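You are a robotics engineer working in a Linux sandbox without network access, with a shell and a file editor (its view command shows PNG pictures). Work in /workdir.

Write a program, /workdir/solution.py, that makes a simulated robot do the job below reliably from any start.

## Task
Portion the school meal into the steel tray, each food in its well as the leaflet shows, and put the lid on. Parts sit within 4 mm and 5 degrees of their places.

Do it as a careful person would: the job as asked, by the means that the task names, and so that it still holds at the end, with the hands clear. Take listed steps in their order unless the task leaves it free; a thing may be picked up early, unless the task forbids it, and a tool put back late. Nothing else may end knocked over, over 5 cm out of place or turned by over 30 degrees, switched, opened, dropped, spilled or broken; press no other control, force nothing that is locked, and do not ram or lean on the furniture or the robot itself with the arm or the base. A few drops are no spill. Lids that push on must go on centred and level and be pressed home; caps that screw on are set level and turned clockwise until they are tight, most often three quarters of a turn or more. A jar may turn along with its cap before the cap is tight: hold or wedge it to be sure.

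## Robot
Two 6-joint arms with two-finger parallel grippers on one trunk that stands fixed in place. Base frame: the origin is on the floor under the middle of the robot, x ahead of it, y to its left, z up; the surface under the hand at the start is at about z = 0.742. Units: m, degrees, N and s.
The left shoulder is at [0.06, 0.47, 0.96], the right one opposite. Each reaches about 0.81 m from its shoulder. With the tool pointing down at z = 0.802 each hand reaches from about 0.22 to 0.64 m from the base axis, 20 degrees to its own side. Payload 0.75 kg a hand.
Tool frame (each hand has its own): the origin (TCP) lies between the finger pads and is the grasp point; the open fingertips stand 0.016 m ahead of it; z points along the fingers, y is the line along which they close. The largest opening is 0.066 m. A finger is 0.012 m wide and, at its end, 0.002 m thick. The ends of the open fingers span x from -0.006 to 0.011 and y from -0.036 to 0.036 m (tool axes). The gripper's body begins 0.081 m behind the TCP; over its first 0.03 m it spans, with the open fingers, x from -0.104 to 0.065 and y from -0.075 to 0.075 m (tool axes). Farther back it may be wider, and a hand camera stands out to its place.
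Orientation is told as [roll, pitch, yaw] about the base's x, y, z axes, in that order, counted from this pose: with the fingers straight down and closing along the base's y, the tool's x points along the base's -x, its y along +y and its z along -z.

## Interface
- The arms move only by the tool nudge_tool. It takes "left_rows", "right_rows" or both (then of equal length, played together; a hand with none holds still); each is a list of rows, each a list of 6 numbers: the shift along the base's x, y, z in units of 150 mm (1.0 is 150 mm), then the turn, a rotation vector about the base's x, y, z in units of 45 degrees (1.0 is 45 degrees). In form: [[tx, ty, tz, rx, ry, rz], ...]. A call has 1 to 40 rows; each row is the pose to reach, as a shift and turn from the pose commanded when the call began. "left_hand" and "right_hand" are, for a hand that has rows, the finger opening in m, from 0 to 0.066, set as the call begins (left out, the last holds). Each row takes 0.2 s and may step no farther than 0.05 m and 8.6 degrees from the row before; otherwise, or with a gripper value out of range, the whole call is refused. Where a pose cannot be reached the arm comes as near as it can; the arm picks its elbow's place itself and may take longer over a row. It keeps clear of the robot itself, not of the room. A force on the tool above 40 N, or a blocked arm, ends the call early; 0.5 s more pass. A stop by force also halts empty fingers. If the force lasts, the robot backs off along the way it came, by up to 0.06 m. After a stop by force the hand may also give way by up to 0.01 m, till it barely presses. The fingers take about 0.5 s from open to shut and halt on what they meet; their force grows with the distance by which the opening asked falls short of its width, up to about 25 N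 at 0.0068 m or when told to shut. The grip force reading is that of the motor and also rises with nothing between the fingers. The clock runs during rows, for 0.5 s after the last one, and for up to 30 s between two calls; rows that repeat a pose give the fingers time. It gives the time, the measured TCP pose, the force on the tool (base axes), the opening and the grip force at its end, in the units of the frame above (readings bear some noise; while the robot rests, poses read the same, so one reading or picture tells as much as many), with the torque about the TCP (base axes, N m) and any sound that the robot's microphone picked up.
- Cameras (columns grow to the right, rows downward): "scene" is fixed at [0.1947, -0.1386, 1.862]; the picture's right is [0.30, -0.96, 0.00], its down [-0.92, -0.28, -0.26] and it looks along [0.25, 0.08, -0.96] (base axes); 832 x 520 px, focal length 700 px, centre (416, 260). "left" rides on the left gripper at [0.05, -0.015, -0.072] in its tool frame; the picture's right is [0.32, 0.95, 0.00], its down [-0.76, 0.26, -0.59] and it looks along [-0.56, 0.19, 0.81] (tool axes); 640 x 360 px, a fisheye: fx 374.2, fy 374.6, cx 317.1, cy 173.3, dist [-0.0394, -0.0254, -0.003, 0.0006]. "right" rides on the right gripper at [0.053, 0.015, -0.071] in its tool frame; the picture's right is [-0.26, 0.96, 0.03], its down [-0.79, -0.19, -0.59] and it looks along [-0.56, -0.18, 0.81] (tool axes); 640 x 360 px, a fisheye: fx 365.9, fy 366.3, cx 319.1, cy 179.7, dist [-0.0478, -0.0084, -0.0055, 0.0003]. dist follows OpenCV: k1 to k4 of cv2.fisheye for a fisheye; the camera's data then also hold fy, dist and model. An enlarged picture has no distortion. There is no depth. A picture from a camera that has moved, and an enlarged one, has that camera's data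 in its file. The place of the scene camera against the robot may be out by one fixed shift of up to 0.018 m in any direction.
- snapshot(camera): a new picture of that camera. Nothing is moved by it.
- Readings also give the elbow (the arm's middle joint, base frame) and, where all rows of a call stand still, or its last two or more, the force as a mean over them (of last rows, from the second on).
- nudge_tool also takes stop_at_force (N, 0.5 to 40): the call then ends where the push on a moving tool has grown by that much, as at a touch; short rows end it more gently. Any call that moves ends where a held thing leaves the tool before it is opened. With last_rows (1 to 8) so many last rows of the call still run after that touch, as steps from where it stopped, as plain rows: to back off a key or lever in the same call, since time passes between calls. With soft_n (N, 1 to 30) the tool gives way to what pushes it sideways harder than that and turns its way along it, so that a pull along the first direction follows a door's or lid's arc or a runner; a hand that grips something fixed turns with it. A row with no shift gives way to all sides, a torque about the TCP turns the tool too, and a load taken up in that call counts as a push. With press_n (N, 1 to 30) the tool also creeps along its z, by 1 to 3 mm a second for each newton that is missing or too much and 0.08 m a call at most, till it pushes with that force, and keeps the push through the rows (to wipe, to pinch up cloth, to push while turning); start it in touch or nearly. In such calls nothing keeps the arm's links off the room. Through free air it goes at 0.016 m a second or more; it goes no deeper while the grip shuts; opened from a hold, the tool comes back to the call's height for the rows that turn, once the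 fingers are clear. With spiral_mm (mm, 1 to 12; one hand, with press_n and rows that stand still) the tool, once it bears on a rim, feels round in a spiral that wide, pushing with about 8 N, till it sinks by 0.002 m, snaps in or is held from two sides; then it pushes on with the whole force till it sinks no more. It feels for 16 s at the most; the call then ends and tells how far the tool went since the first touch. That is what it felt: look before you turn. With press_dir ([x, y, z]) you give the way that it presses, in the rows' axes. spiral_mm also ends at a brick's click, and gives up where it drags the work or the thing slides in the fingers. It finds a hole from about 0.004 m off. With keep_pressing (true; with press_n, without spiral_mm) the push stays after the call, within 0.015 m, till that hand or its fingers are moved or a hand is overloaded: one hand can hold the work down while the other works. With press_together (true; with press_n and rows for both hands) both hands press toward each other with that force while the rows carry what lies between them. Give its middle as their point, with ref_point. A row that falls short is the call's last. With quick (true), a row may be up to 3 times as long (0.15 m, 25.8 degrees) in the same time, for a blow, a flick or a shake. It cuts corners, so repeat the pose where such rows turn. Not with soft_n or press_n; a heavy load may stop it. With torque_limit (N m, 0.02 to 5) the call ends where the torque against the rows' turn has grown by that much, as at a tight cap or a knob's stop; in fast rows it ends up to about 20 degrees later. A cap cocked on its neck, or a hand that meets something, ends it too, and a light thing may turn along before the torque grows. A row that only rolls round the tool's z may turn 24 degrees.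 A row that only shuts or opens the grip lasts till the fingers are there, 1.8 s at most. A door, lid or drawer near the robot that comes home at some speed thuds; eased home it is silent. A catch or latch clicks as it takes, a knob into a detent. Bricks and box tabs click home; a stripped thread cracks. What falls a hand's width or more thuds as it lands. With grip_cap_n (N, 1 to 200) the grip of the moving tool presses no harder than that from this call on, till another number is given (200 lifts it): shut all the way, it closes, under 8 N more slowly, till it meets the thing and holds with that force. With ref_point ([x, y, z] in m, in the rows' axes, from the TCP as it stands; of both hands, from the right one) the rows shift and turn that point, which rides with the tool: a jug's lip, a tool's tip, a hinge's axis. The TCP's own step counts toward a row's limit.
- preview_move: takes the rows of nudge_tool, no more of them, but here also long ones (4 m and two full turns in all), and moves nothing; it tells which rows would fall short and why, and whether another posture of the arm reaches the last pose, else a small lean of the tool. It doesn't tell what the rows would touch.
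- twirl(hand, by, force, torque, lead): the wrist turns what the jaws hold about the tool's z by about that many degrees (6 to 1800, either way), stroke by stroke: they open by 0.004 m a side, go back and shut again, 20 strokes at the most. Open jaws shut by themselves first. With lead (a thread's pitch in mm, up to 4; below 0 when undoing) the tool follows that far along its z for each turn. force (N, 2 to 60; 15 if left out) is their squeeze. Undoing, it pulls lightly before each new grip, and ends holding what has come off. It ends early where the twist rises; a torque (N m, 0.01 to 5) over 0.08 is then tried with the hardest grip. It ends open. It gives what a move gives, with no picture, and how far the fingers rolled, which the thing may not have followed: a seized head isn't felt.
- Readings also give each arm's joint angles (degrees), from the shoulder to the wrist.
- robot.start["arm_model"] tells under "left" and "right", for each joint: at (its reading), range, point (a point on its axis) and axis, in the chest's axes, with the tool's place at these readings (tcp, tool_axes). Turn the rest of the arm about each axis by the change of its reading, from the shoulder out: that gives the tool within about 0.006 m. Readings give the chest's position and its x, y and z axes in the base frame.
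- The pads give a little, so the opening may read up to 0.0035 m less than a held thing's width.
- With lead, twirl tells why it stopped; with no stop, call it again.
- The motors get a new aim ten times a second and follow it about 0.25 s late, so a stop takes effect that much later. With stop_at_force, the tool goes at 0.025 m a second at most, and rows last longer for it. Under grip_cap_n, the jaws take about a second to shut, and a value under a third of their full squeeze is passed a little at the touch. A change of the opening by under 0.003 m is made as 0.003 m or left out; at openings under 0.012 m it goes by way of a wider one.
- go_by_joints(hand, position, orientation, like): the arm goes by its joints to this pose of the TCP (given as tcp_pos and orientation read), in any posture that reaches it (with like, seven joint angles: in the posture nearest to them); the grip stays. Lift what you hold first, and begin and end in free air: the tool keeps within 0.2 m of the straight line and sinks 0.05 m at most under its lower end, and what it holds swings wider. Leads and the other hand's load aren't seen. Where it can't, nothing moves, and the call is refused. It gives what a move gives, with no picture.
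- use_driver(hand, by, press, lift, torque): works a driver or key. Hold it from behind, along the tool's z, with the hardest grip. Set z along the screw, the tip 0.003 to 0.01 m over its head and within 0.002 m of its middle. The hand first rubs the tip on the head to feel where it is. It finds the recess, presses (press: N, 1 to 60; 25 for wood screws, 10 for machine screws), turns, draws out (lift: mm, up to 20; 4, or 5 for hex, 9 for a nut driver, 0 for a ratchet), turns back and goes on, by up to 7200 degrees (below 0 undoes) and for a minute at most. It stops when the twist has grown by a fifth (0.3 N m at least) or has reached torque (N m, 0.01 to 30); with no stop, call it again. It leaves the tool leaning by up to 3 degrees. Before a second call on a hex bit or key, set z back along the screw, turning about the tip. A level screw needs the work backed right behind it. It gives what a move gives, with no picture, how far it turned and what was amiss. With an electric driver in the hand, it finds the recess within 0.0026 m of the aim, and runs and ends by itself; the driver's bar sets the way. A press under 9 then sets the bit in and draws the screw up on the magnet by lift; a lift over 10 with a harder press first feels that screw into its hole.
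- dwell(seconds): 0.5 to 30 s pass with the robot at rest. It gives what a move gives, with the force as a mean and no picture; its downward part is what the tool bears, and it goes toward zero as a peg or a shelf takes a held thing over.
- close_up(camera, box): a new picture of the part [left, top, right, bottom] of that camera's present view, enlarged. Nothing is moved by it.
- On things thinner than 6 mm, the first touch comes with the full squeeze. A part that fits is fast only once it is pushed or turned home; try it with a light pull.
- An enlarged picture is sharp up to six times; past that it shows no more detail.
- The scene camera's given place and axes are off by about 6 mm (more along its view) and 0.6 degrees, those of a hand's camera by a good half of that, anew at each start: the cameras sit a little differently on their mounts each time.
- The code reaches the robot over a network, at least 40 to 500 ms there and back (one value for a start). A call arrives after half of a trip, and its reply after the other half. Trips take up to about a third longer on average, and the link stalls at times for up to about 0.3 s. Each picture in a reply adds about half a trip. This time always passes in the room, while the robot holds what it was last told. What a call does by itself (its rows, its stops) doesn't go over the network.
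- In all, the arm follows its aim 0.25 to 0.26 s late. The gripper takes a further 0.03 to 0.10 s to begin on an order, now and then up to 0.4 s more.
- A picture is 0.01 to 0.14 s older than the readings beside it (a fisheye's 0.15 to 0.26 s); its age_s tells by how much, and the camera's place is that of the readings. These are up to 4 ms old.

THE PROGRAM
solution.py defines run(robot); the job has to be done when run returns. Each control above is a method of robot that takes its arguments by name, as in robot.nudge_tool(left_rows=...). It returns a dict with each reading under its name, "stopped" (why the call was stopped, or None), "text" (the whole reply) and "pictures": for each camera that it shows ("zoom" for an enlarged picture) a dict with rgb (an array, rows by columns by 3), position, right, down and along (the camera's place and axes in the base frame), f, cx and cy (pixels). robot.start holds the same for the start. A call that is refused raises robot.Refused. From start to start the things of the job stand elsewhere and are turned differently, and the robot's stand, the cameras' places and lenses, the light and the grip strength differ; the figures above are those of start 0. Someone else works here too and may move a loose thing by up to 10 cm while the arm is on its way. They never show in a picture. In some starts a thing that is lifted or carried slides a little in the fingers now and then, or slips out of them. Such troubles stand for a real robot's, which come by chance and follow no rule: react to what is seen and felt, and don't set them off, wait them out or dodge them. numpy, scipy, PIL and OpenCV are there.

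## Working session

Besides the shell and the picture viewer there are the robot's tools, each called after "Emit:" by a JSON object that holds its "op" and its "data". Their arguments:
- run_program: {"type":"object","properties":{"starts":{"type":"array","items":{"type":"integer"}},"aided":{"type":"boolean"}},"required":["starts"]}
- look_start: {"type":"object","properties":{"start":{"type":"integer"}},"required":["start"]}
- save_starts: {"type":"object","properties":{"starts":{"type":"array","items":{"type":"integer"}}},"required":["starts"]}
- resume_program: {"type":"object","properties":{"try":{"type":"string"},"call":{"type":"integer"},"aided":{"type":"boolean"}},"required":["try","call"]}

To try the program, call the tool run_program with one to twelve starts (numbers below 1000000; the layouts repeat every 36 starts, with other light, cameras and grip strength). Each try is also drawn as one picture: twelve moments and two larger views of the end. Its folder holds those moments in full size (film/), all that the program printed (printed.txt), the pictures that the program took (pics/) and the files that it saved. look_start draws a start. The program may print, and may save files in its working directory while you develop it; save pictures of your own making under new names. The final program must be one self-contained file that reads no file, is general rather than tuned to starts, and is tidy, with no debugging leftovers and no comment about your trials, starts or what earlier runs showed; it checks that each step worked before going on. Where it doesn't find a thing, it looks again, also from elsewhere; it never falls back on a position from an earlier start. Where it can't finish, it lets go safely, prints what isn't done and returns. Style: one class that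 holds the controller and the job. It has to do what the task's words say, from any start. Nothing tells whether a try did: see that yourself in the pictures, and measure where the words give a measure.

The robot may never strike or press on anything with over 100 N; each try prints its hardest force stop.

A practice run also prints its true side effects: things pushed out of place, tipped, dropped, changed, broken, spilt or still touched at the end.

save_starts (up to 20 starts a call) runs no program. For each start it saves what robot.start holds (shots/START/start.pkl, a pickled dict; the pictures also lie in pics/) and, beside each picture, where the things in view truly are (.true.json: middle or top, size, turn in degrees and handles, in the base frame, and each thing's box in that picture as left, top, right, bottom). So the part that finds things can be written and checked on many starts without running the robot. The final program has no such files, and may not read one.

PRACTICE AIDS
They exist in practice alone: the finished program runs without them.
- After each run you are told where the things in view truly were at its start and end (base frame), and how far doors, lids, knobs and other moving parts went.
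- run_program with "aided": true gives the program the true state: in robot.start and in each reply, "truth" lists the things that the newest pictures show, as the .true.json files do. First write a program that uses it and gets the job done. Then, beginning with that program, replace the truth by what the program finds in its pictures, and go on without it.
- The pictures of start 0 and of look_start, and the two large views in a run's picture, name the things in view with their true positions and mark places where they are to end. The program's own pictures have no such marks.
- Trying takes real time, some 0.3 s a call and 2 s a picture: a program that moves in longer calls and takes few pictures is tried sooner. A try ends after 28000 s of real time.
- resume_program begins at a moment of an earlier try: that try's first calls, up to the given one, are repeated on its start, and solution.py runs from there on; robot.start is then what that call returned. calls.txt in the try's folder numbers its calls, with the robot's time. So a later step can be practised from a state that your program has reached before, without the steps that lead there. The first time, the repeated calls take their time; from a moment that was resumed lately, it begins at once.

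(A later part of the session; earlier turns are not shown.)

```bash
cd /workdir && cat src/c_plan.py src/d_class.py
```

```text
# ---------------------------------------------------------------------------------- planning

# The leaflet's steps in their order: each food with the place of its foot in the tray.
MENU = [('rice', 51.5, -42.4, 0), ('rice', 4.6, -42.4, 0), ('rice', 98.3, -42.4, 0),
        ('corn', -85.8, 49.4, 0), ('drumstick', 87.8, 49.2, 0),
        ('melon', -80.8, -41.9, 0), ('tempeh', 0.5, 49.5, 0), ('tempeh', 0.5, 49.5, 16)]
# Where the pads bear on each food (x and z), and its width between them for each yaw of the hand.
HOLDS = {'rice': (0, 0.02, {0: 0.0455}), 'corn': (0, 0.021, {0: 0.047}),
         'tempeh': (0, 0.0095, {0: 0.0385}), 'drumstick': (-0.014, 0.0165, {0: 0.045, 180: 0.045}),
         'melon': (-0.0015, 0.0145, {0: 0.0425, 90: 0.0585, 180: 0.0425, 270: 0.0585})}
MAP_CORNER, MAP_CELLS = np.array([-0.2, -1.2]), (1300, 2100)  # the map has cells of 1 mm
MARGINS = (-2, 0, 1, 2, 4, 7)
CROWDING = np.array([np.inf, 45, 25, 15, 8, 3, 0])  # cost by the number of margins that are kept
TRUNK = np.transpose(grid((-0.2, 0.165), (-0.6, 0.6), [0.915]))
# The lid is taken from the side, one finger over and one under it.
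SIDEWAYS = turn('y', 90) @ turn('z', 90)
BITE, DROOP, SKIRT = 0.046, 3.0, 0.006
PITCHES = np.array([[18, 8], [30, 14], [42, 20]])  # of the hand: open, and shut on the lid


def hand_points(opening):
    """Points on the fingers, and a little outside the gripper's rail, housing, camera and wrist."""
    depths = np.r_[0:0.051:0.005, 0.06, 0.075]
    blocks = [((-0.033, 0.033), np.linspace(-0.08, 0.08, 5), (-0.093, -0.135)),
              ((-0.13, -0.1, -0.065), (-0.04, 0.04), (-0.1, -0.17)),
              ((0.05, 0.08), (-0.04, 0.04), (-0.07, -0.12)),
              ((-0.04, 0.04), (-0.04, 0.04), (-0.2, -0.25))]
    return np.vstack([finger_points(opening, side, depths) for side in (-1, 1)]
                     + [np.transpose(grid(*block)) for block in blocks])


def food_grips(food):
    """Hand poses on a food, in rows that are alike by its symmetry, with each row's width and cost."""
    x, z, widths = HOLDS[food.kind]
    yaw, lean, cant = grid(list(widths), np.arange(-48, 49, 6), (-6, 0, 6))
    grips = (level(x * food.scale, 0, z * food.scale, yaw) @ TOOL_DOWN @ turn('x', cant)
             @ turn('y', lean) @ shift(z=0.0055))
    return (turn('z', np.arange(0, 360, PERIOD[food.kind])) @ grips[:, None],
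            food.scale * np.array([[widths[a]] for a in yaw]),
            (lean / 10) ** 2 + 3 * np.abs(cant) + 12 * (yaw % 180 > 0))


def vessel_grips(vessel):
    """Hand poses that pinch the tray's rim or dividers, or the pan's wall, and their costs."""
    if vessel.kind == 'tray':
        spots = np.array([(x, DIVIDER, 0) for x in (0, 0.02, 0.075, 0.1)]
                         + [(x, 0.045, 90) for x in (-0.137, -0.0447, 0.0447, 0.137)]
                         + [(x, -0.044, 90) for x in (-0.137, 0.137)]
                         + [(0, 0.098, 0), (0, -0.098, 0)])
        height, cant = RIM - 0.016, 0
    else:
        along = np.linspace(-0.1, 0.1, 7)
        spots = np.array([spot for a in along for s in (-1, 1)
                          for spot in ((a * 1.15, s * 0.134, 90 + 90 * s), (s * 0.149, a, 90 * s))])
        height, cant = 0.01, 20
    spot, flip, lean = grid(range(len(spots)), (0, 180), np.arange(-40, 41, 10))
    x, y, yaw = spots[spot].T
    return (level(x * vessel.scale, y * vessel.scale, height * vessel.scale, yaw) @ turn('x', cant)
            @ TOOL_DOWN @ turn('y', lean) @ turn('z', flip)), (lean / 10) ** 2


def lid_grips(lid):
    """Ways to take the lid, each with a frame on its edge whose x points inward."""
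    side, along, heading, roll = grid((0, 90, 180, 270), np.linspace(-0.1, 0.1, 11),
                                      np.arange(-30, 31, 15), (0, 180))
    depth, length = half_size(lid)[np.array([side // 90 % 2, 1 - side // 90 % 2])]
    lever = along * np.cos(np.radians(heading)) + depth * np.sin(np.radians(heading))
    return [SimpleNamespace(edge=turn('z', side[i]) @ shift(-depth[i], along[i]), across=2 * depth[i],
                            heading=heading[i], roll=roll[i],
                            cost=(heading[i] / 8) ** 2 + (lever[i] / 0.012) ** 2)
            for i in np.flatnonzero((np.abs(lever) < 0.05) & (np.abs(along) < length - 0.045))]


def at_edge(grip, x, z, pitch, opening=WIDE):
    """The hand's pose in the frame of the lid's edge, with its lower fingertip at x and z."""
    return (turn('z', grip.heading) @ shift(x, 0, z) @ turn('y', pitch) @ shift(z=opening / 2)
            @ SIDEWAYS @ turn('z', grip.roll))


def taking_lid(grip, pitches):
    """Hand poses in the lid's frame: before its edge, under it, and bearing it."""
    slope, _ = np.radians(pitches)
    return grip.edge @ at_edge(
        grip, np.array([-0.03, BITE * np.cos(slope), BITE]),
        np.array([-0.01, -0.004 - BITE * np.sin(slope), 0.0028 * pitches[1] - 0.014]), pitches[[0, 0, 1]])


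def hinged(grip, tilt):
    """The lid's pose relative to its seat, when it is tilted up about the rim opposite the grip."""
    hinge = grip.edge @ shift(grip.across - 0.005, 0, SKIRT)
    return hinge @ turn('y', tilt) @ inv(hinge)


def leaving_lid(grip, pitches):
    """Hand poses in the frame of the lid's seat: holding it hinged up, lowering it, and clear."""
    holding = hinged(grip, pitches[1] + DROOP) @ grip.edge @ at_edge(grip, BITE, 0.003, -DROOP, 0.009)
    lowered = at_edge(grip, 0.035, SKIRT + 0.0055, pitches[0])
    return np.array([shift(z=-0.004) @ holding, grip.edge @ lowered, grip.edge @ shift(-0.05) @ lowered])


def underside(thing, part=1.0):
    """Points all over a thing's foot."""
    x, y = grid(*[np.linspace(-part, part, int(h / 0.012) + 2) * h for h in half_size(thing)[:2]])
    return carry(thing.pose, np.c_[x, y, 0 * x])


def stretch(hand, wrists, spare=0.0):
    """The cost of having the wrist at these points; infinite where it can't also rise from there."""
    span = spare + np.maximum(*[norm(wrists + [0, 0, up] - SHOULDER[hand], axis=-1) for up in (0, 0.06)])
    roomy = norm((wrists - SHOULDER[hand])[..., :2], axis=-1) > 0.15 + spare
    return np.where(roomy & (span < 0.6), 600 * np.maximum(span - 0.589, 0), np.inf)


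def wrist_of(poses):
    return (poses @ inv(TIP) @ shift(z=-WRIST))[..., :3, 3]


def cells(points):
    index = np.clip((points[..., :2] - MAP_CORNER) * 1000 + 0.5, 0, np.subtract(MAP_CELLS, 1))
    return tuple(np.moveaxis(index.astype(np.int32), -1, 0))


def paint(chart, points, value):
    cv2.fillConvexPoly(chart, cv2.convexHull(np.c_[cells(points)[::-1]]), value)


def grown(chart, cell_count):
    """A map with its high parts widened, or narrowed for a count below zero."""
    brush = cv2.getStructuringElement(cv2.MORPH_ELLIPSE, (2 * abs(cell_count) + 1,) * 2)
    return (cv2.dilate if cell_count > 0 else cv2.erode)(chart, brush)


def relief(table, things):
    """A map of heights in millimetres, with these things standing on a table of that height."""
    chart = np.full(MAP_CELLS, table, np.int16)
    for thing in things:
        layers = [body(thing)]
        for depth in np.linspace(0, 1, 10) if thing.kind in ('tray', 'pan') else ():
            if thing.kind == 'tray':
                inset, z = 1000 * WELL_TAPER * depth, 1000 * (RIM + (WELL_FLOOR - RIM) * depth)
                hollows = [ring(a - inset, b - inset, r - inset, z, x, y) for a, b, r, x, y in WELLS]
            else:
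                inset, z = 6 + 14 * depth, 1000 * (PAN_RIM + (PAN_FLOOR - PAN_RIM) * depth)
                hollows = [ring(160 - inset, 145 - inset, 29 - inset, z)]
            layers += [carry(thing.pose, hollow * thing.scale) for hollow in hollows]
        for points in layers:
            paint(chart, points, int(1000 * points[:, 2].max()))
    return chart


def crowding(charts, poses, openings):
    """The cost of each hand pose by how close it comes to things, given a map for each margin."""
    shut, spread = hand_points(0), hand_points(1) - hand_points(0)
    points = carry(poses, shut + spread * np.reshape(openings, (-1, 1, 1)))
    where, heights = cells(points), 1000 * points[..., 2]
    return CROWDING[sum(np.all(heights > chart[where], -1) for chart in charts)]


def map_table(views, height, things):
    """Maps of the table top and of the ground's height, on which all unknown things count as tall."""
    half = np.array(MAP_CELLS) / 2000
    plan = plan_view([without(view, things) for view in views], (*MAP_CORNER + half, height), half,
                     0.005)
    known = np.zeros(MAP_CELLS, np.uint8)
    for thing in things:
        paint(known, body(thing), 1)
    green = cv2.resize(evidence(plan, 'table'), MAP_CELLS[::-1])
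    parts = ndimage.label(grown(grown((green > 0.6).astype(np.uint8) | grown(known, 25), -15), 15))[0]
    top = np.zeros(MAP_CELLS, np.uint8)
    bare = (parts == parts[cells(things[0].pose[:3, 3])]) & (green > 0.6)
    cv2.fillConvexPoly(top, cv2.convexHull(cv2.findNonZero(bare.astype(np.uint8))), 1)
    behind = np.maximum.accumulate(top) & (np.arange(MAP_CELLS[1]) > cells(SHOULDER['right'])[1])
    clutter = grown(grown((top | behind) & (green < 0.35) & (grown(known, 15) == 0), -25), 33)
    ground = int(1000 * height) + 300 * clutter.astype(np.int16)
    paint(ground, TRUNK, int(1000 * TRUNK[0, 2]))
    return top, ground

class MealPacker:
    """Controller and job. A step that can't be done raises RuntimeError."""

    def __init__(self, robot):
        self.robot = robot
        self.reading = robot.start
        self.errors = np.zeros(len(ERROR_SIZE))
        self.aim = {hand: self.read_tcp(hand) for hand in HANDS}
        self.bias = {hand: np.zeros(6) for hand in HANDS}
        self.mount = {hand: inv(self.aim[hand]) @ self.stated_pose(robot.start['pictures'][hand])
                      for hand in HANDS}
        self.gain = {camera: np.ones(3) for camera in HANDS + ('scene',)}
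        self.tray = self.pan = self.lid = self.table_top = self.ground = self.charts = None
        self.foods = []

    # -------------------------------------------------------------------------------- moving

    def read_tcp(self, hand):
        spin = Rotation.from_euler('xyz', self.reading[hand + '_orientation'], degrees=True)
        return frame(self.reading[hand + '_tcp_pos'], spin) @ TOOL_DOWN

    def flipped(self, hand):
        return self.reading[hand + '_joint angles'][5] < 0

    def joints(self, hand):
        return inverse(hand, self.read_tcp(hand), self.flipped(hand))

    def gap(self, hand):
        return self.reading[hand + '_finger_gap']

    def arm_errors(self, hand):
        """Joint offsets, base shift and camera displacement of an arm."""
        first = HANDS.index(hand) * len(ARM_ERRORS)
        return np.split(self.errors[first:first + len(ARM_ERRORS)], [6, 9])

    def pose(self, hand, joints=None):
        """Where the hand truly is, now or at these joint readings."""
        offsets, base, _ = self.arm_errors(hand)
        joints = self.joints(hand) if joints is None else joints
        return shift(*base) @ forward(hand, joints + offsets) @ TIP

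    def joints_for(self, hand, pose, flipped=False):
        offsets, base, _ = self.arm_errors(hand)
        return inverse(hand, shift(*-base) @ pose @ inv(TIP), flipped, 0.6035) - offsets

    def send(self, hand, aims, opening=None, hold=0, pace=1.0, **options):
        """Commands these TCP poses in turn; tells whether the arm went through them all."""
        path, last = [], self.aim[hand]
        for aim in aims:
            step = difference(last, aim)
            count = int(max(norm(step[:3]) / 0.048, norm(step[3:]) / 8.2) / pace) + 1
            path += between(last, aim, count)
            last = aim
        path += [last] * hold
        if opening is not None:
            options[hand + '_hand'] = float(np.clip(opening, 0, WIDE))
        for first in range(0, len(path), 40):
            part = path[first:first + 40]
            rows = [difference(self.aim[hand], p) / np.repeat([0.15, 45], 3) for p in part]
            options[hand + '_rows'] = np.array(rows).tolist()
            self.reading = self.robot.nudge_tool(**options)
            self.aim[hand] = part[-1]
            if self.reading['stopped']:
                self.aim[hand] = self.read_tcp(hand)
                return False
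        return True

    def swing(self, hand, joints, pace=1.0, **options):
        """Moves through free air, all joints turning evenly."""
        start = inverse(hand, self.aim[hand], self.flipped(hand))
        end = joints + joint_lag(joints)[0] + self.bias[hand]
        poses = forward(hand, np.linspace(start, end, 21))
        steps = np.array([difference(a, b) for a, b in zip(poses, poses[1:])])
        longest = max(norm(steps[:, :3], axis=1).max() / 0.046, norm(steps[:, 3:], axis=1).max() / 8)
        path = np.linspace(start, end, int(20 * longest / pace) + 2)[1:]
        return self.send(hand, forward(hand, path), **options)

    def glide(self, hand, *goals, step=0.012, hold=1, **options):
        """Moves in straight lines through the goals, leading each joint by its lag."""
        poses = [self.pose(hand)]
        for goal in goals:
            change = difference(poses[-1], goal)
            count = int(max(norm(change[:3]), norm(change[3:]) / 300) / step) + 1
            poses += between(poses[-1], goal, count)
        path = self.joints_for(hand, np.array(poses), self.flipped(hand))
        sag, friction = joint_lag(path[0])
        lead = inverse(hand, self.aim[hand], self.flipped(hand)) - path[0] - sag - self.bias[hand]
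        side, aims = np.clip(lead / friction, -1, 1), []
        for before, joints in zip(path, path[1:]):
            side = np.clip(side + (joints - before) / 0.06, -1, 1)
            sag, friction = joint_lag(joints)
            aims.append(joints + sag + self.bias[hand] + side * friction)
        return self.send(hand, forward(hand, np.array(aims)), hold=hold, **options)

    def settle(self, hand, goal, within=0.001, tries=5, **options):
        """Glides to a pose in free air and corrects till the readings agree with it."""
        for _ in range(tries):
            if not self.glide(hand, goal, hold=2, **options):
                return False
            miss = self.joints_for(hand, goal, self.flipped(hand)) - self.joints(hand)
            self.bias[hand] = np.clip(self.bias[hand] + 0.35 * np.clip(miss, -1, 1), -2, 2)
            error = difference(self.pose(hand), goal)
            if norm(error[:3]) < within and norm(error[3:]) < 600 * within:
                break
        return True

    def travel(self, hand, goal, load=None, margin=0.018, flipped=False, straight=False, **options):
        """Goes over everything on the map to a pose, or to the lowest clear place above it.

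        load is the held thing, with its pose in the hand's frame."""
        start, end = self.joints(hand), self.joints_for(hand, goal, flipped)
        count = int(np.abs(end - start) @ [0.3, 0.2, 0.2, 0.1, 0.1, 0.13]) + 2
        if straight:
            poses = np.array([self.pose(hand)] + between(self.pose(hand), goal, count))
        else:
            poses = self.pose(hand, np.linspace(start, end, count))
        points = carry(poses, np.vstack([hand_points(WIDE)] + ([underside(load)] if load else [])))
        below = self.skyline[cells(points)] / 1000
        heights = poses[:, 2, 3] + np.maximum(below + margin - points[..., 2], 0).max(1)
        poses[:, 2, 3] = np.minimum(np.maximum.accumulate(heights),
                                    np.maximum.accumulate(heights[::-1])[::-1])
        return self.glide(hand, *poses, step=0.035, hold=3, **options)

    def set_fingers(self, hand, opening, hold=3, **options):
        return self.send(hand, [], opening, hold, **options)

    def park(self, hand):
        if np.abs(self.joints(hand) - PARKED).max() > 5:
            self.travel(hand, self.pose(hand, PARKED), margin=0.04)

    # ------------------------------------------------------------------------------- cameras

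    @staticmethod
    def stated_pose(picture):
        axes = np.c_[picture['right'], picture['down'], picture['along']]
        return frame(picture['position'], Rotation.from_matrix(axes))

    def camera_on_hand(self, hand):
        return inv(TIP) @ displaced(self.mount[hand], self.arm_errors(hand)[2])

    def camera_pose(self, view):
        if view.camera == 'scene':
            return displaced(view.stated, self.errors[-6:])
        return self.pose(view.camera, view.joints) @ self.camera_on_hand(view.camera)

    def picture(self, camera, middle, half):
        """An enlarged picture of a window that is given in tangents from the camera's axis."""
        lens = self.robot.start['pictures'][camera]
        size = np.array(np.shape(lens['rgb'])[1::-1])
        aspect = size[1] / size[0] if camera == 'scene' else 0.02
        corners = np.array(middle) + np.outer([-half, half], [1, aspect])
        if camera != 'scene':
            tangent = norm(corners, axis=1, keepdims=True)
            corners *= np.arctan(tangent) / tangent
        box = np.sort([lens['cx'], lens['cy']] + lens['f'] * corners, 0)
        extent = np.clip(box[1] - box[0], 24, size)
        first = np.clip(box.mean(0) - extent / 2, 0, size - extent)
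        reply = self.robot.close_up(camera=camera, box=[int(b) for b in (*first, *first + extent)])
        shot = reply['pictures']['zoom']
        view = SimpleNamespace(camera=camera, raw=np.asarray(shot['rgb'], np.uint8),
                               stated=self.stated_pose(shot), focal=shot['f'],
                               centre=np.array([shot['cx'], shot['cy']]) - 0.5)
        if camera != 'scene':
            view.opening = self.gap(camera)
            view.joints = inverse(camera, view.stated @ inv(self.mount[camera]),
                                  self.flipped(camera))
        return self.develop(view)

    def develop(self, view):
        """Gives a picture its true pose and colours, and a mask that leaves the fingers out."""
        view.pose = self.camera_pose(view)
        view.rgb = (view.raw * self.gain[view.camera]).astype(np.float32)
        view.mask = np.ones(view.raw.shape[:2], np.uint8)
        if view.camera != 'scene':
            view.hand_pose = self.pose(view.camera, view.joints)
            for side in (-1, 1):
                finger = finger_points(view.opening, side, (0, 0.07, 0.085))
                blank_out(view, carry(view.hand_pose, finger))
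            view.mask = cv2.erode(view.mask, np.ones((3, 3)), iterations=int(view.focal / 70))
        return view

    def look(self, camera, target, radius):
        """A picture centred on a point, showing about that radius round it."""
        if camera == 'scene':
            eye = displaced(self.stated_pose(self.robot.start['pictures'][camera]), self.errors[-6:])
        else:
            eye = self.pose(camera) @ self.camera_on_hand(camera)
        local = carry(inv(eye), np.array([target]))[0]
        return self.picture(camera, local[:2] / local[2],
                            min(radius / local[2] * (1.6 if camera == 'scene' else 1.1), 1.2))

    def viewpoint(self, hand, target, distance, unlike=None):
        """Joint angles that show a point to the hand's camera, beside the fingers and from above."""
        bearing = np.degrees(np.arctan2(*(target - SHOULDER[hand])[1::-1]))
        slant, yaw = grid((0, 12, 24, 36, 48), np.arange(-180, 180, 15))
        poses = (level(*target, bearing) @ turn('y', -slant) @ level(0, 0, distance, yaw)
                 @ TOOL_DOWN @ turn('y', 6) @ shift(*-self.camera_on_hand(hand)[:3, 3]))
        joints = self.joints_for(hand, poses)
        cost = slant + 0.1 * np.abs(joints[:, 3]) + 0.03 * np.abs(joints[:, 5])
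        cost += 0.05 * np.abs(joints - self.joints(hand)).max(1)
        if unlike is not None:
            cost += 40 * (np.abs(joints[:, 5] - unlike[5]) < 70)
        usable = (in_range(joints, 3) & (joints[:, 2] > 29) & (joints[:, 4] > 15)
                  & (np.abs(joints[:, 3]) < 100))
        if not usable.any():
            raise RuntimeError(f'the {hand} hand finds no place to look from')
        return joints[np.argmin(np.where(usable, cost, np.inf))]

    def overlook(self, hand, target, radius, distance=0.36, unlike=None):
        self.park(OTHER[hand])
        self.travel(hand, self.pose(hand, self.viewpoint(hand, target, distance, unlike)), margin=0.04)
        return self.look(hand, target, radius)

    # --------------------------------------------------------------------------- calibration

    def calibrate(self):
        """Finds the errors of arms and cameras from features that many pictures have in common."""
        for hand in HANDS:
            self.reading = self.robot.go_by_joints(
                hand=hand, position=list(self.reading[hand + '_tcp_pos']),
                orientation=list(self.reading[hand + '_orientation']),
                like=list(self.reading[hand + '_joint angles']))
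            self.swing(hand, PARKED)
        lens = self.robot.start['pictures']['scene']
        field = np.array([lens['cx'], lens['cy']]) / lens['f']
        views = [self.picture('scene', field * quarter, 0.55 * field[0])
                 for quarter in product((-0.45, 0.45), repeat=2)]
        for hand in HANDS:
            for joints in CALIBRATION_POSTURES:
                self.swing(hand, joints, hold=3, opening=WIDE)
                views.append(self.picture(hand, (0, -0.3), 1.1))
            self.swing(hand, PARKED)
        matches = self.match_features(views)
        for scale in (0.1, 0.05, 0.03, 0.02, 0.01, 0.006, 0.004, 0.003, 0.002, 0.002, 0.002):
            now, miss, slopes = self.errors, self.ray_misses(views, matches), []
            for nudge in np.diag(ERROR_SIZE):
                self.errors = now + 0.01 * nudge
                slopes.append((self.ray_misses(views, matches) - miss) / 0.01)
            weighted = np.array(slopes) / (2 * scale * (1 + (miss / scale) ** 2)) ** 2
            step = np.linalg.solve(weighted @ np.transpose(slopes) + np.eye(len(now)),
                                   weighted @ miss + now / ERROR_SIZE)
            self.errors = now - step * ERROR_SIZE
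        if np.sum(np.abs(self.ray_misses(views, matches)) < 0.002) < 300:
            raise RuntimeError('the cameras could not be calibrated')
        self.balance_colours(views)
        return views

    def balance_colours(self, views):
        """Makes the fingers grey in the hands' pictures, and the scene's colours agree with these."""
        for hand in HANDS:
            fingers = np.vstack([v.raw[v.mask == 0][::20] for v in views if v.camera == hand]) + 1.0
            self.gain[hand] = 1 / np.median(fingers / fingers.mean(1, keepdims=True), 0)
        self.gain['scene'] = np.ones(3)
        plan = plan_view([self.develop(view) for view in views], *WORK_AREA, 0.01)
        tints, seen = [], True
        for cameras in (HANDS, ('scene',)):
            total = sum(rgb * trust[..., None] for (rgb, trust), view in zip(plan.layers, views)
                        if view.camera in cameras) + 1e-3
            tints.append(total / total.mean(2, keepdims=True))
            seen = seen & (total.min(2) > 10)
        self.gain['scene'] = np.median((tints[0] / tints[1])[seen], 0)
        for view in views:
            self.develop(view)

    @staticmethod
    def match_features(views):
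        """Rows of two view numbers and the two rays under which they show the same feature."""
        sift = cv2.SIFT_create(1800, contrastThreshold=0.02, enable_precise_upscale=True)
        found, matches = {}, []
        for i, view in enumerate(views):
            spots, codes = sift.detectAndCompute(cv2.cvtColor(view.raw, cv2.COLOR_RGB2GRAY),
                                                 view.mask)
            if len(spots) > 10:
                found[i] = (rays(view, np.array([spot.pt for spot in spots])),
                            np.sqrt(codes / codes.sum(1, keepdims=True)))
        for i, j in combinations(found, 2):
            if norm(views[i].pose[:3, 3] - views[j].pose[:3, 3]) < 0.03:
                continue
            distance = 1 - found[i][1] @ found[j][1].T
            nearest = distance.argmin(1)
            best, second = np.partition(distance, 1, axis=1)[:, :2].T
            good = (distance.argmin(0)[nearest] == np.arange(len(best))) & (best < 0.64 * second)
            matches.append(np.c_[np.tile([i, j], (good.sum(), 1)), found[i][0][good],
                                 found[j][0][nearest[good]]])
        return np.vstack(matches)

    def ray_misses(self, views, matches):
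        """The angle, in radians, by which each pair of matched rays fails to meet."""
        poses = np.array([self.camera_pose(view) for view in views])
        first, second = poses[matches[:, :2].T.astype(int)]
        a = np.einsum('nij,nj->ni', first[:, :3, :3], matches[:, 2:5])
        b = np.einsum('nij,nj->ni', second[:, :3, :3], matches[:, 5:8])
        baseline = second[:, :3, 3] - first[:, :3, 3]
        across_a, across_b = np.cross(baseline, a), np.cross(baseline, b)
        return np.sum(across_a * b, 1) / np.sqrt(np.sum(across_a ** 2 + across_b ** 2, 1))
```

```bash
cd /workdir && cat src/e_job.py src/f_slide.py src/g_lid.py
```

```text
    # ------------------------------------------------------------------------ keeping track

    def chart(self, *left_out):
        """Maps all things but these."""
        things = [self.pan, self.tray] + sorted(self.foods + [self.lid], key=lambda t: t.pose[2, 3])
        chart = relief(self.ground.min(), [t for t in things if not any(t is x for x in left_out)])
        self.charts = [grown(np.maximum(chart, self.ground), margin) for margin in MARGINS]
        self.skyline = np.maximum(grown(chart, 18), grown(self.ground, -8))

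    def find_vessels(self, views):
        """Finds lid, tray and pan anywhere on the table, and maps the table."""
        middle, half = np.array(WORK_AREA[0]), WORK_AREA[1]
        lid = locate('lid', [1], views, middle + [0, 0, LID_FOOT], half, (0.01, 0.03))
        pan = locate('pan', [0.95, 1.04], views, middle, half, (0.01, 0.04))
        tray = lid and locate('tray', [lid.scale], views, middle, half, (0.01, 0.02), [lid])
        if not (tray and pan):
            raise RuntimeError('tray, lid and pan were not all found')
        self.lid, self.pan, self.tray = lid, pan, tray
        self.table_top, self.ground = map_table(views, pan.pose[2, 3], [tray, pan, lid])
        self.chart()

    def inspect(self, hand, thing):
        """Two pictures of a vessel from above, with the hand turned between them."""
        first = self.overlook(hand, middle_of(thing), 0.23)
        return [first, self.overlook(hand, middle_of(thing), 0.23, unlike=first.joints)]

    def refind(self, hand, vessel):
        """Measures a vessel near its last known place; gives the pictures."""
        views = self.inspect(hand, vessel)
        self.park(hand)
        views.append(self.look('scene', middle_of(vessel), 0.24))
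        cover = [self.lid] if vessel is self.tray else []
        found = locate(vessel.kind, [vessel.scale], views, vessel.pose[:3, 3], (0.3, 0.3),
                       (0.002, 0.005), cover)
        if not found:
            raise RuntimeError(f'the {vessel.kind} is not where it was')
        self.note(vessel, found, None) #DEV
        vessel.pose, vessel.scale = found.pose, found.scale
        self.chart()
        return views

    def survey(self):
        self.refind('right', self.tray)
        views = self.refind('left', self.pan)
        self.foods = find_foods([kind for kind, *_ in MENU], self.tray.scale, views,
                                self.pan.pose[:3, 3] + [0, 0, PAN_FLOOR], (0.19, 0.19), [np.eye(4)])

    # ------------------------------------------------------------------------------ the food

    def place_of(self, course):
        _, x, y, z = MENU[course]
        return self.tray.pose @ shift(*np.array([x, y, z + 1000 * WELL_FLOOR]) * self.tray.scale / 1000)

    def effort(self, hand, poses, openings, flipped=False):
        """The cost of each hand pose, by the arm's posture and by nearness to things on the map."""
        joints = self.joints_for(hand, poses, flipped)
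        cost = stretch(hand, wrist_of(poses) - self.arm_errors(hand)[1]) + np.abs(joints[..., 5]) / 200
        able = np.isfinite(cost) & in_range(joints) & (np.abs(joints[..., 4]) > 10)
        cost[able] += crowding(self.charts, poses[able], np.broadcast_to(openings, able.shape)[able])
        return np.where(able, cost, np.inf)

    def transfers(self, hand, food, start, ends):
        """The best way to take a food from a pose to each of several others."""
        grips, widths, cost = food_grips(food)
        openings = widths + 0.005
        taking = cost[:, None] + self.effort(hand, start @ grips, openings)
        rows = np.argsort(taking.min(1))[:70]
        putting = self.effort(hand, np.array(ends)[:, None, None] @ grips[rows], openings[rows])
        ways = []
        for end, costs in zip(ends, putting + taking[rows].min(1)[:, None]):
            row, last = np.unravel_index(costs.argmin(), costs.shape)
            grip = grips[rows[row], taking[rows[row]].argmin()]
            ways.append(SimpleNamespace(hand=hand, food=food, cost=costs.min(), grip=grip,
                                        width=widths[rows[row], 0],
                                        goal=end @ grips[rows[row], last] @ inv(grip)))
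        return ways

    def free_places(self, food):
        """Poses on the pan's floor where a food has room, those handiest for both arms first."""
        x, y, yaw = grid(np.arange(-0.14, 0.14, 0.007), np.arange(-0.14, 0.14, 0.007),
                         np.arange(0, PERIOD[food.kind], 15))
        poses = self.pan.pose @ level(x, y, PAN_FLOOR, yaw)
        edge = carry(poses, 1.1 * carry(inv(food.pose), body(food))[::3])
        poses = poses[np.all(self.charts[-2][cells(edge)] < 1000 * poses[0, 2, 3] + 1.5, 1)]
        left, right = (norm(poses[:, :2, 3] - SHOULDER[hand][:2], axis=1) for hand in HANDS)
        return poses[np.argsort(np.maximum(left - 0.03, right))]

    def plan_move(self, food, place):
        """The next transfer that brings a food to its place: directly, or to where the right hand
        can fetch it."""
        self.chart(food)
        ways = [self.transfers(hand, food, food.pose, [place])[0] for hand in HANDS]
        stops = self.free_places(food)[:40 * PERIOD[food.kind] // 15:max(PERIOD[food.kind] // 51, 1)]
        if len(stops):
            for way, onward in zip(self.transfers('left', food, food.pose, stops),
                                   self.transfers('right', food, place, stops)):
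                way.cost = 0.5 * way.cost + onward.cost + 12
                ways.append(way)
        best = min(ways, key=lambda way: way.cost)
        best.direct = any(best is way for way in ways[:2])
        return best

    def sight(self, hand, food, reach, spread=(0.004, 0.004, 0.0007, 0, 0, 4, 0)):
        """A food's pose from a close picture."""
        view = self.look(hand, middle_of(food), 0.07)
        nearer = [f for f in self.foods if norm(middle_of(f) - middle_of(food)) > 0.03
                  and norm(middle_of(f) - view.pose[:3, 3]) < norm(middle_of(food) - view.pose[:3, 3])]
        seen = fit(food, [view], np.multiply(spread, [1, 1, 1, 1, 1, PERIOD[food.kind] > 15, 1]),
                   reach, nearer)
        self.note(food, seen, view) #DEV
        return seen

    def pick(self, way):
        """Takes up a food; gives it with its pose in the hand's frame."""
        hand, food = way.hand, way.food
        self.chart()
        self.park(OTHER[hand])
        width = way.width
        self.travel(hand, food.pose @ way.grip, opening=WIDE)
        seen = self.sight(hand, food, 0.008)
        if seen.match < 0.5:
            raise RuntimeError(f'the {food.kind} is no longer where it was')
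        food.pose = seen.pose
        self.chart(food)
        grip = food.pose @ way.grip
        openings = np.minimum(width + np.array([0.014, 0.011, 0.008, 0.005]), WIDE)
        opening = openings[np.argmin(crowding(self.charts, np.array([grip] * 4), openings)
                                     + [0, 3, 9, 25])]
        self.settle(hand, shift(z=self.pose(hand)[2, 3] - grip[2, 3] - 0.012) @ grip, opening=opening)
        self.settle(hand, grip)
        self.set_fingers(hand, 0, hold=7, grip_cap_n=5)
        held = thing_at(food.kind, inv(self.pose(hand)) @ food.pose, food.scale)
        held.pose = shift(y=-middle_of(held)[1]) @ held.pose
        self.say('shut', width, self.gap(hand), self.reading[hand + '_grip_force'], difference(grip, self.pose(hand))) #DEV
        self.glide(hand, shift(z=0.02) @ self.pose(hand), hold=3)
        self.sight(hand, thing_at(food.kind, self.pose(hand) @ held.pose, food.scale), 0.006, (0.003, 0.003, 0.003, 2, 2, 4, 0))
        return held

    def put(self, way, held):
        hand, food = way.hand, way.food
        self.travel(hand, way.goal @ inv(held.pose), held)
        self.sight(hand, thing_at(food.kind, self.pose(hand) @ held.pose, food.scale), 0.006, (0.003, 0.003, 0.003, 2, 2, 4, 0))
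        self.picture(hand, (0, -0.3), 1.1) #DEV
        goal = shift(z=0.001) @ way.goal @ inv(held.pose)
        self.settle(hand, shift(z=self.pose(hand)[2, 3] - goal[2, 3] - 0.012) @ goal)
        self.settle(hand, shift(z=0.005) @ goal)
        self.glide(hand, goal, hold=2)
        self.say('down', difference(goal, self.pose(hand)), self.reading[hand + '_contact_force']) #DEV
        food.pose = way.goal
        self.set_fingers(hand, self.gap(hand) + 0.007)
        self.glide(hand, shift(z=0.055) @ goal)
        self.set_fingers(hand, WIDE)
        food.pose = self.sight(hand, food, 0.006).pose
        self.chart()

    # ------------------------------------------------------------------ sliding tray and pan

    def slide_paths(self, vessel, yaws):
        """All clear ways along which a vessel can slide on the table, as rows of poses."""
        self.chart(vessel, *self.foods)
        blocked = (grown(self.charts[-1], 5) > self.ground.min()).astype(np.uint8)
        x, y, yaw, late = grid(*[np.arange(-0.24, 0.241, 0.015)] * 2, yaws, (1, 3))
        share = np.linspace(0.125, 1, 8)
        foot = carry(inv(vessel.pose), underside(vessel))
        rim = foot[np.any(np.abs(foot[:, :2]) > 0.99 * half_size(vessel)[:2], 1)]
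        ends = shift(x, y) @ vessel.pose @ turn('z', yaw)
        clear = (self.table_top[cells(carry(ends, 0.8 * rim))].all(1) & ((late == 1) | (yaw != 0))
                 & ~blocked[cells(carry(ends, rim))].any(1))
        x, y, yaw, late = (a[clear, None] for a in (x, y, yaw, late))
        paths = shift(x * share, y * share) @ vessel.pose @ turn('z', yaw * share ** late)
        paint(blocked, underside(vessel, 1.03), 0)
        return paths[~blocked[cells(carry(paths, rim))].any((1, 2))]

    def slide_grip(self, vessel, path):
        """Cost, hand and grip of the best way to draw a vessel along a path."""
        grips, cost = vessel_grips(vessel)
        move, arm = difference(vessel.pose, path[-1]), (vessel.pose @ grips - vessel.pose)[:, :3, 3]
        heading = move[:3] / (norm(move[:3]) + 0.01)
        cost = (cost + 300 * norm(np.cross(arm, heading)[:, 2:], axis=1)
                + 5 * abs(move[5]) * norm(arm[:, :2], axis=1) + 150 * np.maximum(-arm @ heading, 0))
        self.chart(vessel)
        ways = []
        for hand in HANDS:
            poses = np.array([vessel.pose, path[3], path[-1]])[:, None] @ grips
            steady = np.abs(np.diff(self.joints_for(hand, poses), axis=0)).max((0, 2)) < 120
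            total = np.where(steady, cost + self.effort(hand, poses, 0.035).max(0), np.inf)
            ways.append((total.min(), hand, grips[total.argmin()]))
        return min(ways, key=lambda way: way[0])

    def slide(self, vessel, path):
        cost, hand, grip = self.slide_grip(vessel, path)
        self.say('slide', vessel.kind, hand, cost, difference(vessel.pose, path[-1]), grip[:3, 3]) #DEV
        self.chart()
        self.park(OTHER[hand])
        self.travel(hand, vessel.pose @ grip, opening=0.035)
        self.settle(hand, vessel.pose @ grip, 0.002)
        self.set_fingers(hand, 0, hold=4, grip_cap_n=200)
        self.say('pinch', self.gap(hand), self.reading[hand + '_contact_force']) #DEV
        self.glide(hand, *path @ grip, step=0.008)
        self.say('slid', self.gap(hand), self.reading[hand + '_contact_force']) #DEV
        self.set_fingers(hand, 0.035)
        self.glide(hand, shift(z=0.05) @ self.pose(hand))
        vessel.pose = path[-1]
        self.chart()

    def serving_costs(self, poses):
        """For each pose of the tray, the cost to the right hand of filling all its wells."""
        tray, served, total = self.tray, [], 0
        for course, (kind, *_) in enumerate(MENU):
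            food = thing_at(kind, self.place_of(course), tray.scale)
            grips, widths, cost = food_grips(food)
            chart = relief(self.ground.min(), [tray] + served)
            hands = (food.pose @ grips).reshape(-1, 4, 4)
            cost = (crowding([grown(chart, margin) for margin in MARGINS], hands,
                             np.repeat(widths + 0.005, grips.shape[1])) + np.repeat(cost, grips.shape[1]))
            wrists = carry(poses @ inv(tray.pose), wrist_of(hands[cost < 70]))
            total += np.minimum((stretch('right', wrists, 0.006) + cost[cost < 70]).min(1), 300)
            served.append(food)
        return total

    def plan_tray(self):
        """The path to a better place for the tray, or None if it is well placed."""
        tray, home = self.tray, self.tray.pose
        paths = self.slide_paths(tray, np.arange(-120, 121, 10))
        stays = np.any(np.abs(paths[:, -1] - home).max((1, 2)) < 1e-6)
        paths = np.r_[[[home] * 8], paths]
        way, spin = norm((paths[:, -1] - home)[:, :3, 3], axis=1), yaw_of(inv(home) @ paths[:, -1])
        costs = self.serving_costs(paths[:, -1]) + 150 * way + 0.2 * np.abs(spin)
        costs[0] += -25 if stays else 60
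        best, lowest = 0, np.inf
        self.plan_log = [round(float(costs[0])), len(paths)] #DEV
        for _ in range(40):
            i = costs.argmin()
            if costs[i] >= lowest - 10:
                break
            cost = costs[i] + (0.5 * self.slide_grip(tray, paths[i])[0] if i else 0)
            tray.pose = paths[i, -1]
            lid_costs = [way.cost for way in self.lid_ways()] + [150] * 8
            tray.pose = home
            cost += np.mean(lid_costs[:8])
            if cost < lowest:
                best, lowest = i, cost
                self.plan_log[2:] = [_, round(float(costs[i])), np.round(lid_costs[:8:7]), round(float(cost))] #DEV
            alike = (norm((paths[:, -1] - paths[i, -1])[:, :3, 3], axis=1) < 0.03) & (abs(spin - spin[i]) < 5)
            costs[alike if i else 0] = np.inf
        return paths[best] if best else None

    # ------------------------------------------------------------------------------- the lid

    def lid_ways(self):
        """The ways in which the right hand can take the lid and put it on, cheapest first."""
        grips = lid_grips(self.lid)
        seats = self.tray.pose @ shift(z=RIM * self.tray.scale - SKIRT) @ turn('z', np.array([0, 180]))
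        taking = self.lid.pose @ np.array([[taking_lid(g, p) for p in PITCHES] for g in grips])
        leaving = np.array([[leaving_lid(g, p) for p in PITCHES] for g in grips])
        self.chart(self.lid)
        costs = [[self.sequence_costs(taking, flipped)] for flipped in (False, True)]
        for chart in self.charts:
            paint(chart, underside(self.lid, 0.85), int(1000 * (self.lid.pose[2, 3] + SKIRT)))
            paint(chart, underside(self.tray, 1.08), int(self.ground.min()))
        ways = []
        for flipped, seat in product((False, True), seats):
            take, leave = costs[flipped][0], self.sequence_costs(seat @ leaving, flipped)
            for i in np.flatnonzero(np.isfinite(take.min(1) + leave.min(1))):
                first, last = taking[i, take[i].argmin(), -1], seat @ leaving[i, leave[i].argmin(), 0]
                joints = self.joints_for('right', shift(z=0.04) @ np.array([first] + between(first, last, 6)), flipped)
                turning = np.abs(np.diff(joints, axis=0)).max()
                if in_range(joints).all() and turning < 45:
                    ways.append(SimpleNamespace(
                        cost=grips[i].cost + take[i].min() + leave[i].min() + turning / 5, grip=grips[i],
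                        seat=seat, flipped=flipped, taking=PITCHES[take[i].argmin()],
                        leaving=PITCHES[leave[i].argmin()]))
        return sorted(ways, key=lambda way: way.cost)

    def sequence_costs(self, poses, flipped):
        """The cost of each sequence of poses, by grip and pitch."""
        steady = np.abs(np.diff(self.joints_for('right', poses, flipped), axis=2)).max((2, 3)) < 60
        cost = self.effort('right', poses, WIDE, flipped).max(2) + [0, 5, 14]
        return np.where(steady, cost, np.inf)

    def way_under_lid(self, views):
        """Looks under the lid till it finds a place that its stand leaves free; the hand waits there."""
        plan_middle = [*self.lid.pose[:2, 3], self.tray.pose[2, 3]]
        strip = np.transpose(grid(np.linspace(0, BITE + 0.012, 15), np.linspace(-0.02, 0.02, 11), [0]))
        ways, views, last = self.lid_ways(), [without(view, [self.lid]) for view in views], None
        if not ways:
            raise RuntimeError('the lid is out of reach')
        for _ in range(8):
            plan = plan_view(views, plan_middle, (0.2, 0.2), 0.002)
            bare = np.max([np.where(trust > 0, likeness(rgb, 'table') > 0.5, -1)
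                           for rgb, trust in plan.layers], 0)
            for way in ways:
                points = carry(self.lid.pose @ way.grip.edge @ turn('z', way.grip.heading), strip)
                under = bare[tuple(((points - plan.points[0, 0])[:, :2] / plan.cell).astype(int).T)]
                way.risk = 300 * np.mean(under == 0) + 30 * np.mean(under < 0)
            way = min(ways, key=lambda way: way.cost + way.risk - 5 * (way is last))
            self.say('under', way.cost, way.risk, last and last.risk, way.grip.edge[:2, 3], way.grip.heading, way.grip.roll, way.flipped, way.taking, way.leaving) #DEV
            if way is last:
                return way
            before = self.lid.pose @ taking_lid(way.grip, way.taking)[0]
            self.chart()
            self.travel('right', before, flipped=way.flipped, opening=WIDE)
            self.settle('right', before, 0.002)
            self.say('before', difference(before, self.pose('right')), self.joints('right') - self.joints_for('right', before, way.flipped) > 5) #DEV
            views.append(without(self.picture('right', (0, -0.3), 1.1), [self.lid]))
            last = way
        raise RuntimeError('no free place was found under the lid')

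    def take_lid(self, way):
        """Takes the lid off its stand; gives it with its pose in the hand's frame."""
        _, under, bearing = self.lid.pose @ taking_lid(way.grip, way.taking)
        self.glide('right', under, step=0.008)
        self.glide('right', bearing, step=0.005)
        self.set_fingers('right', 0, hold=7, grip_cap_n=7)
        self.set_fingers('right', 0, grip_cap_n=200)
        self.say('shut', self.gap('right'), self.reading['right_grip_force'], difference(bearing, self.pose('right'))) #DEV
        self.glide('right', shift(z=0.04) @ bearing, step=0.006)
        return thing_at('lid', inv(way.grip.edge @ at_edge(way.grip, BITE, 0.003, -DROOP, 0.009)), self.lid.scale)

    def put_lid(self, way, held):
        inward = (way.seat @ way.grip.edge)[:3, 0]
        self.chart()
        hooked = way.seat @ hinged(way.grip, way.leaving[1] + DROOP)
        self.peek('lifted', held) #DEV
        self.travel('right', shift(*0.006 * inward) @ hooked @ inv(held.pose), held, 0.012, way.flipped, True)
        held = self.peek('over', held, True) #DEV
        hooked = shift(z=-0.004) @ hooked @ inv(held.pose)
        self.settle('right', shift(*0.006 * inward + [0, 0, 0.02]) @ hooked)
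        self.glide('right', shift(*0.006 * inward) @ hooked, step=0.004)
        self.peek('down', held) #DEV
        self.settle('right', shift(*-0.001 * inward) @ hooked, tries=2)
        self.peek('hooked', held) #DEV
        self.set_fingers('right', WIDE, hold=4)
        self.peek('open') #DEV
        self.glide('right', way.seat @ leaving_lid(way.grip, way.leaving)[1], step=0.004)
        self.peek('low') #DEV
        self.glide('right', way.seat @ leaving_lid(way.grip, way.leaving)[2], step=0.004)
        self.peek('out') #DEV
        self.lid.pose = way.seat
        self.chart()
```

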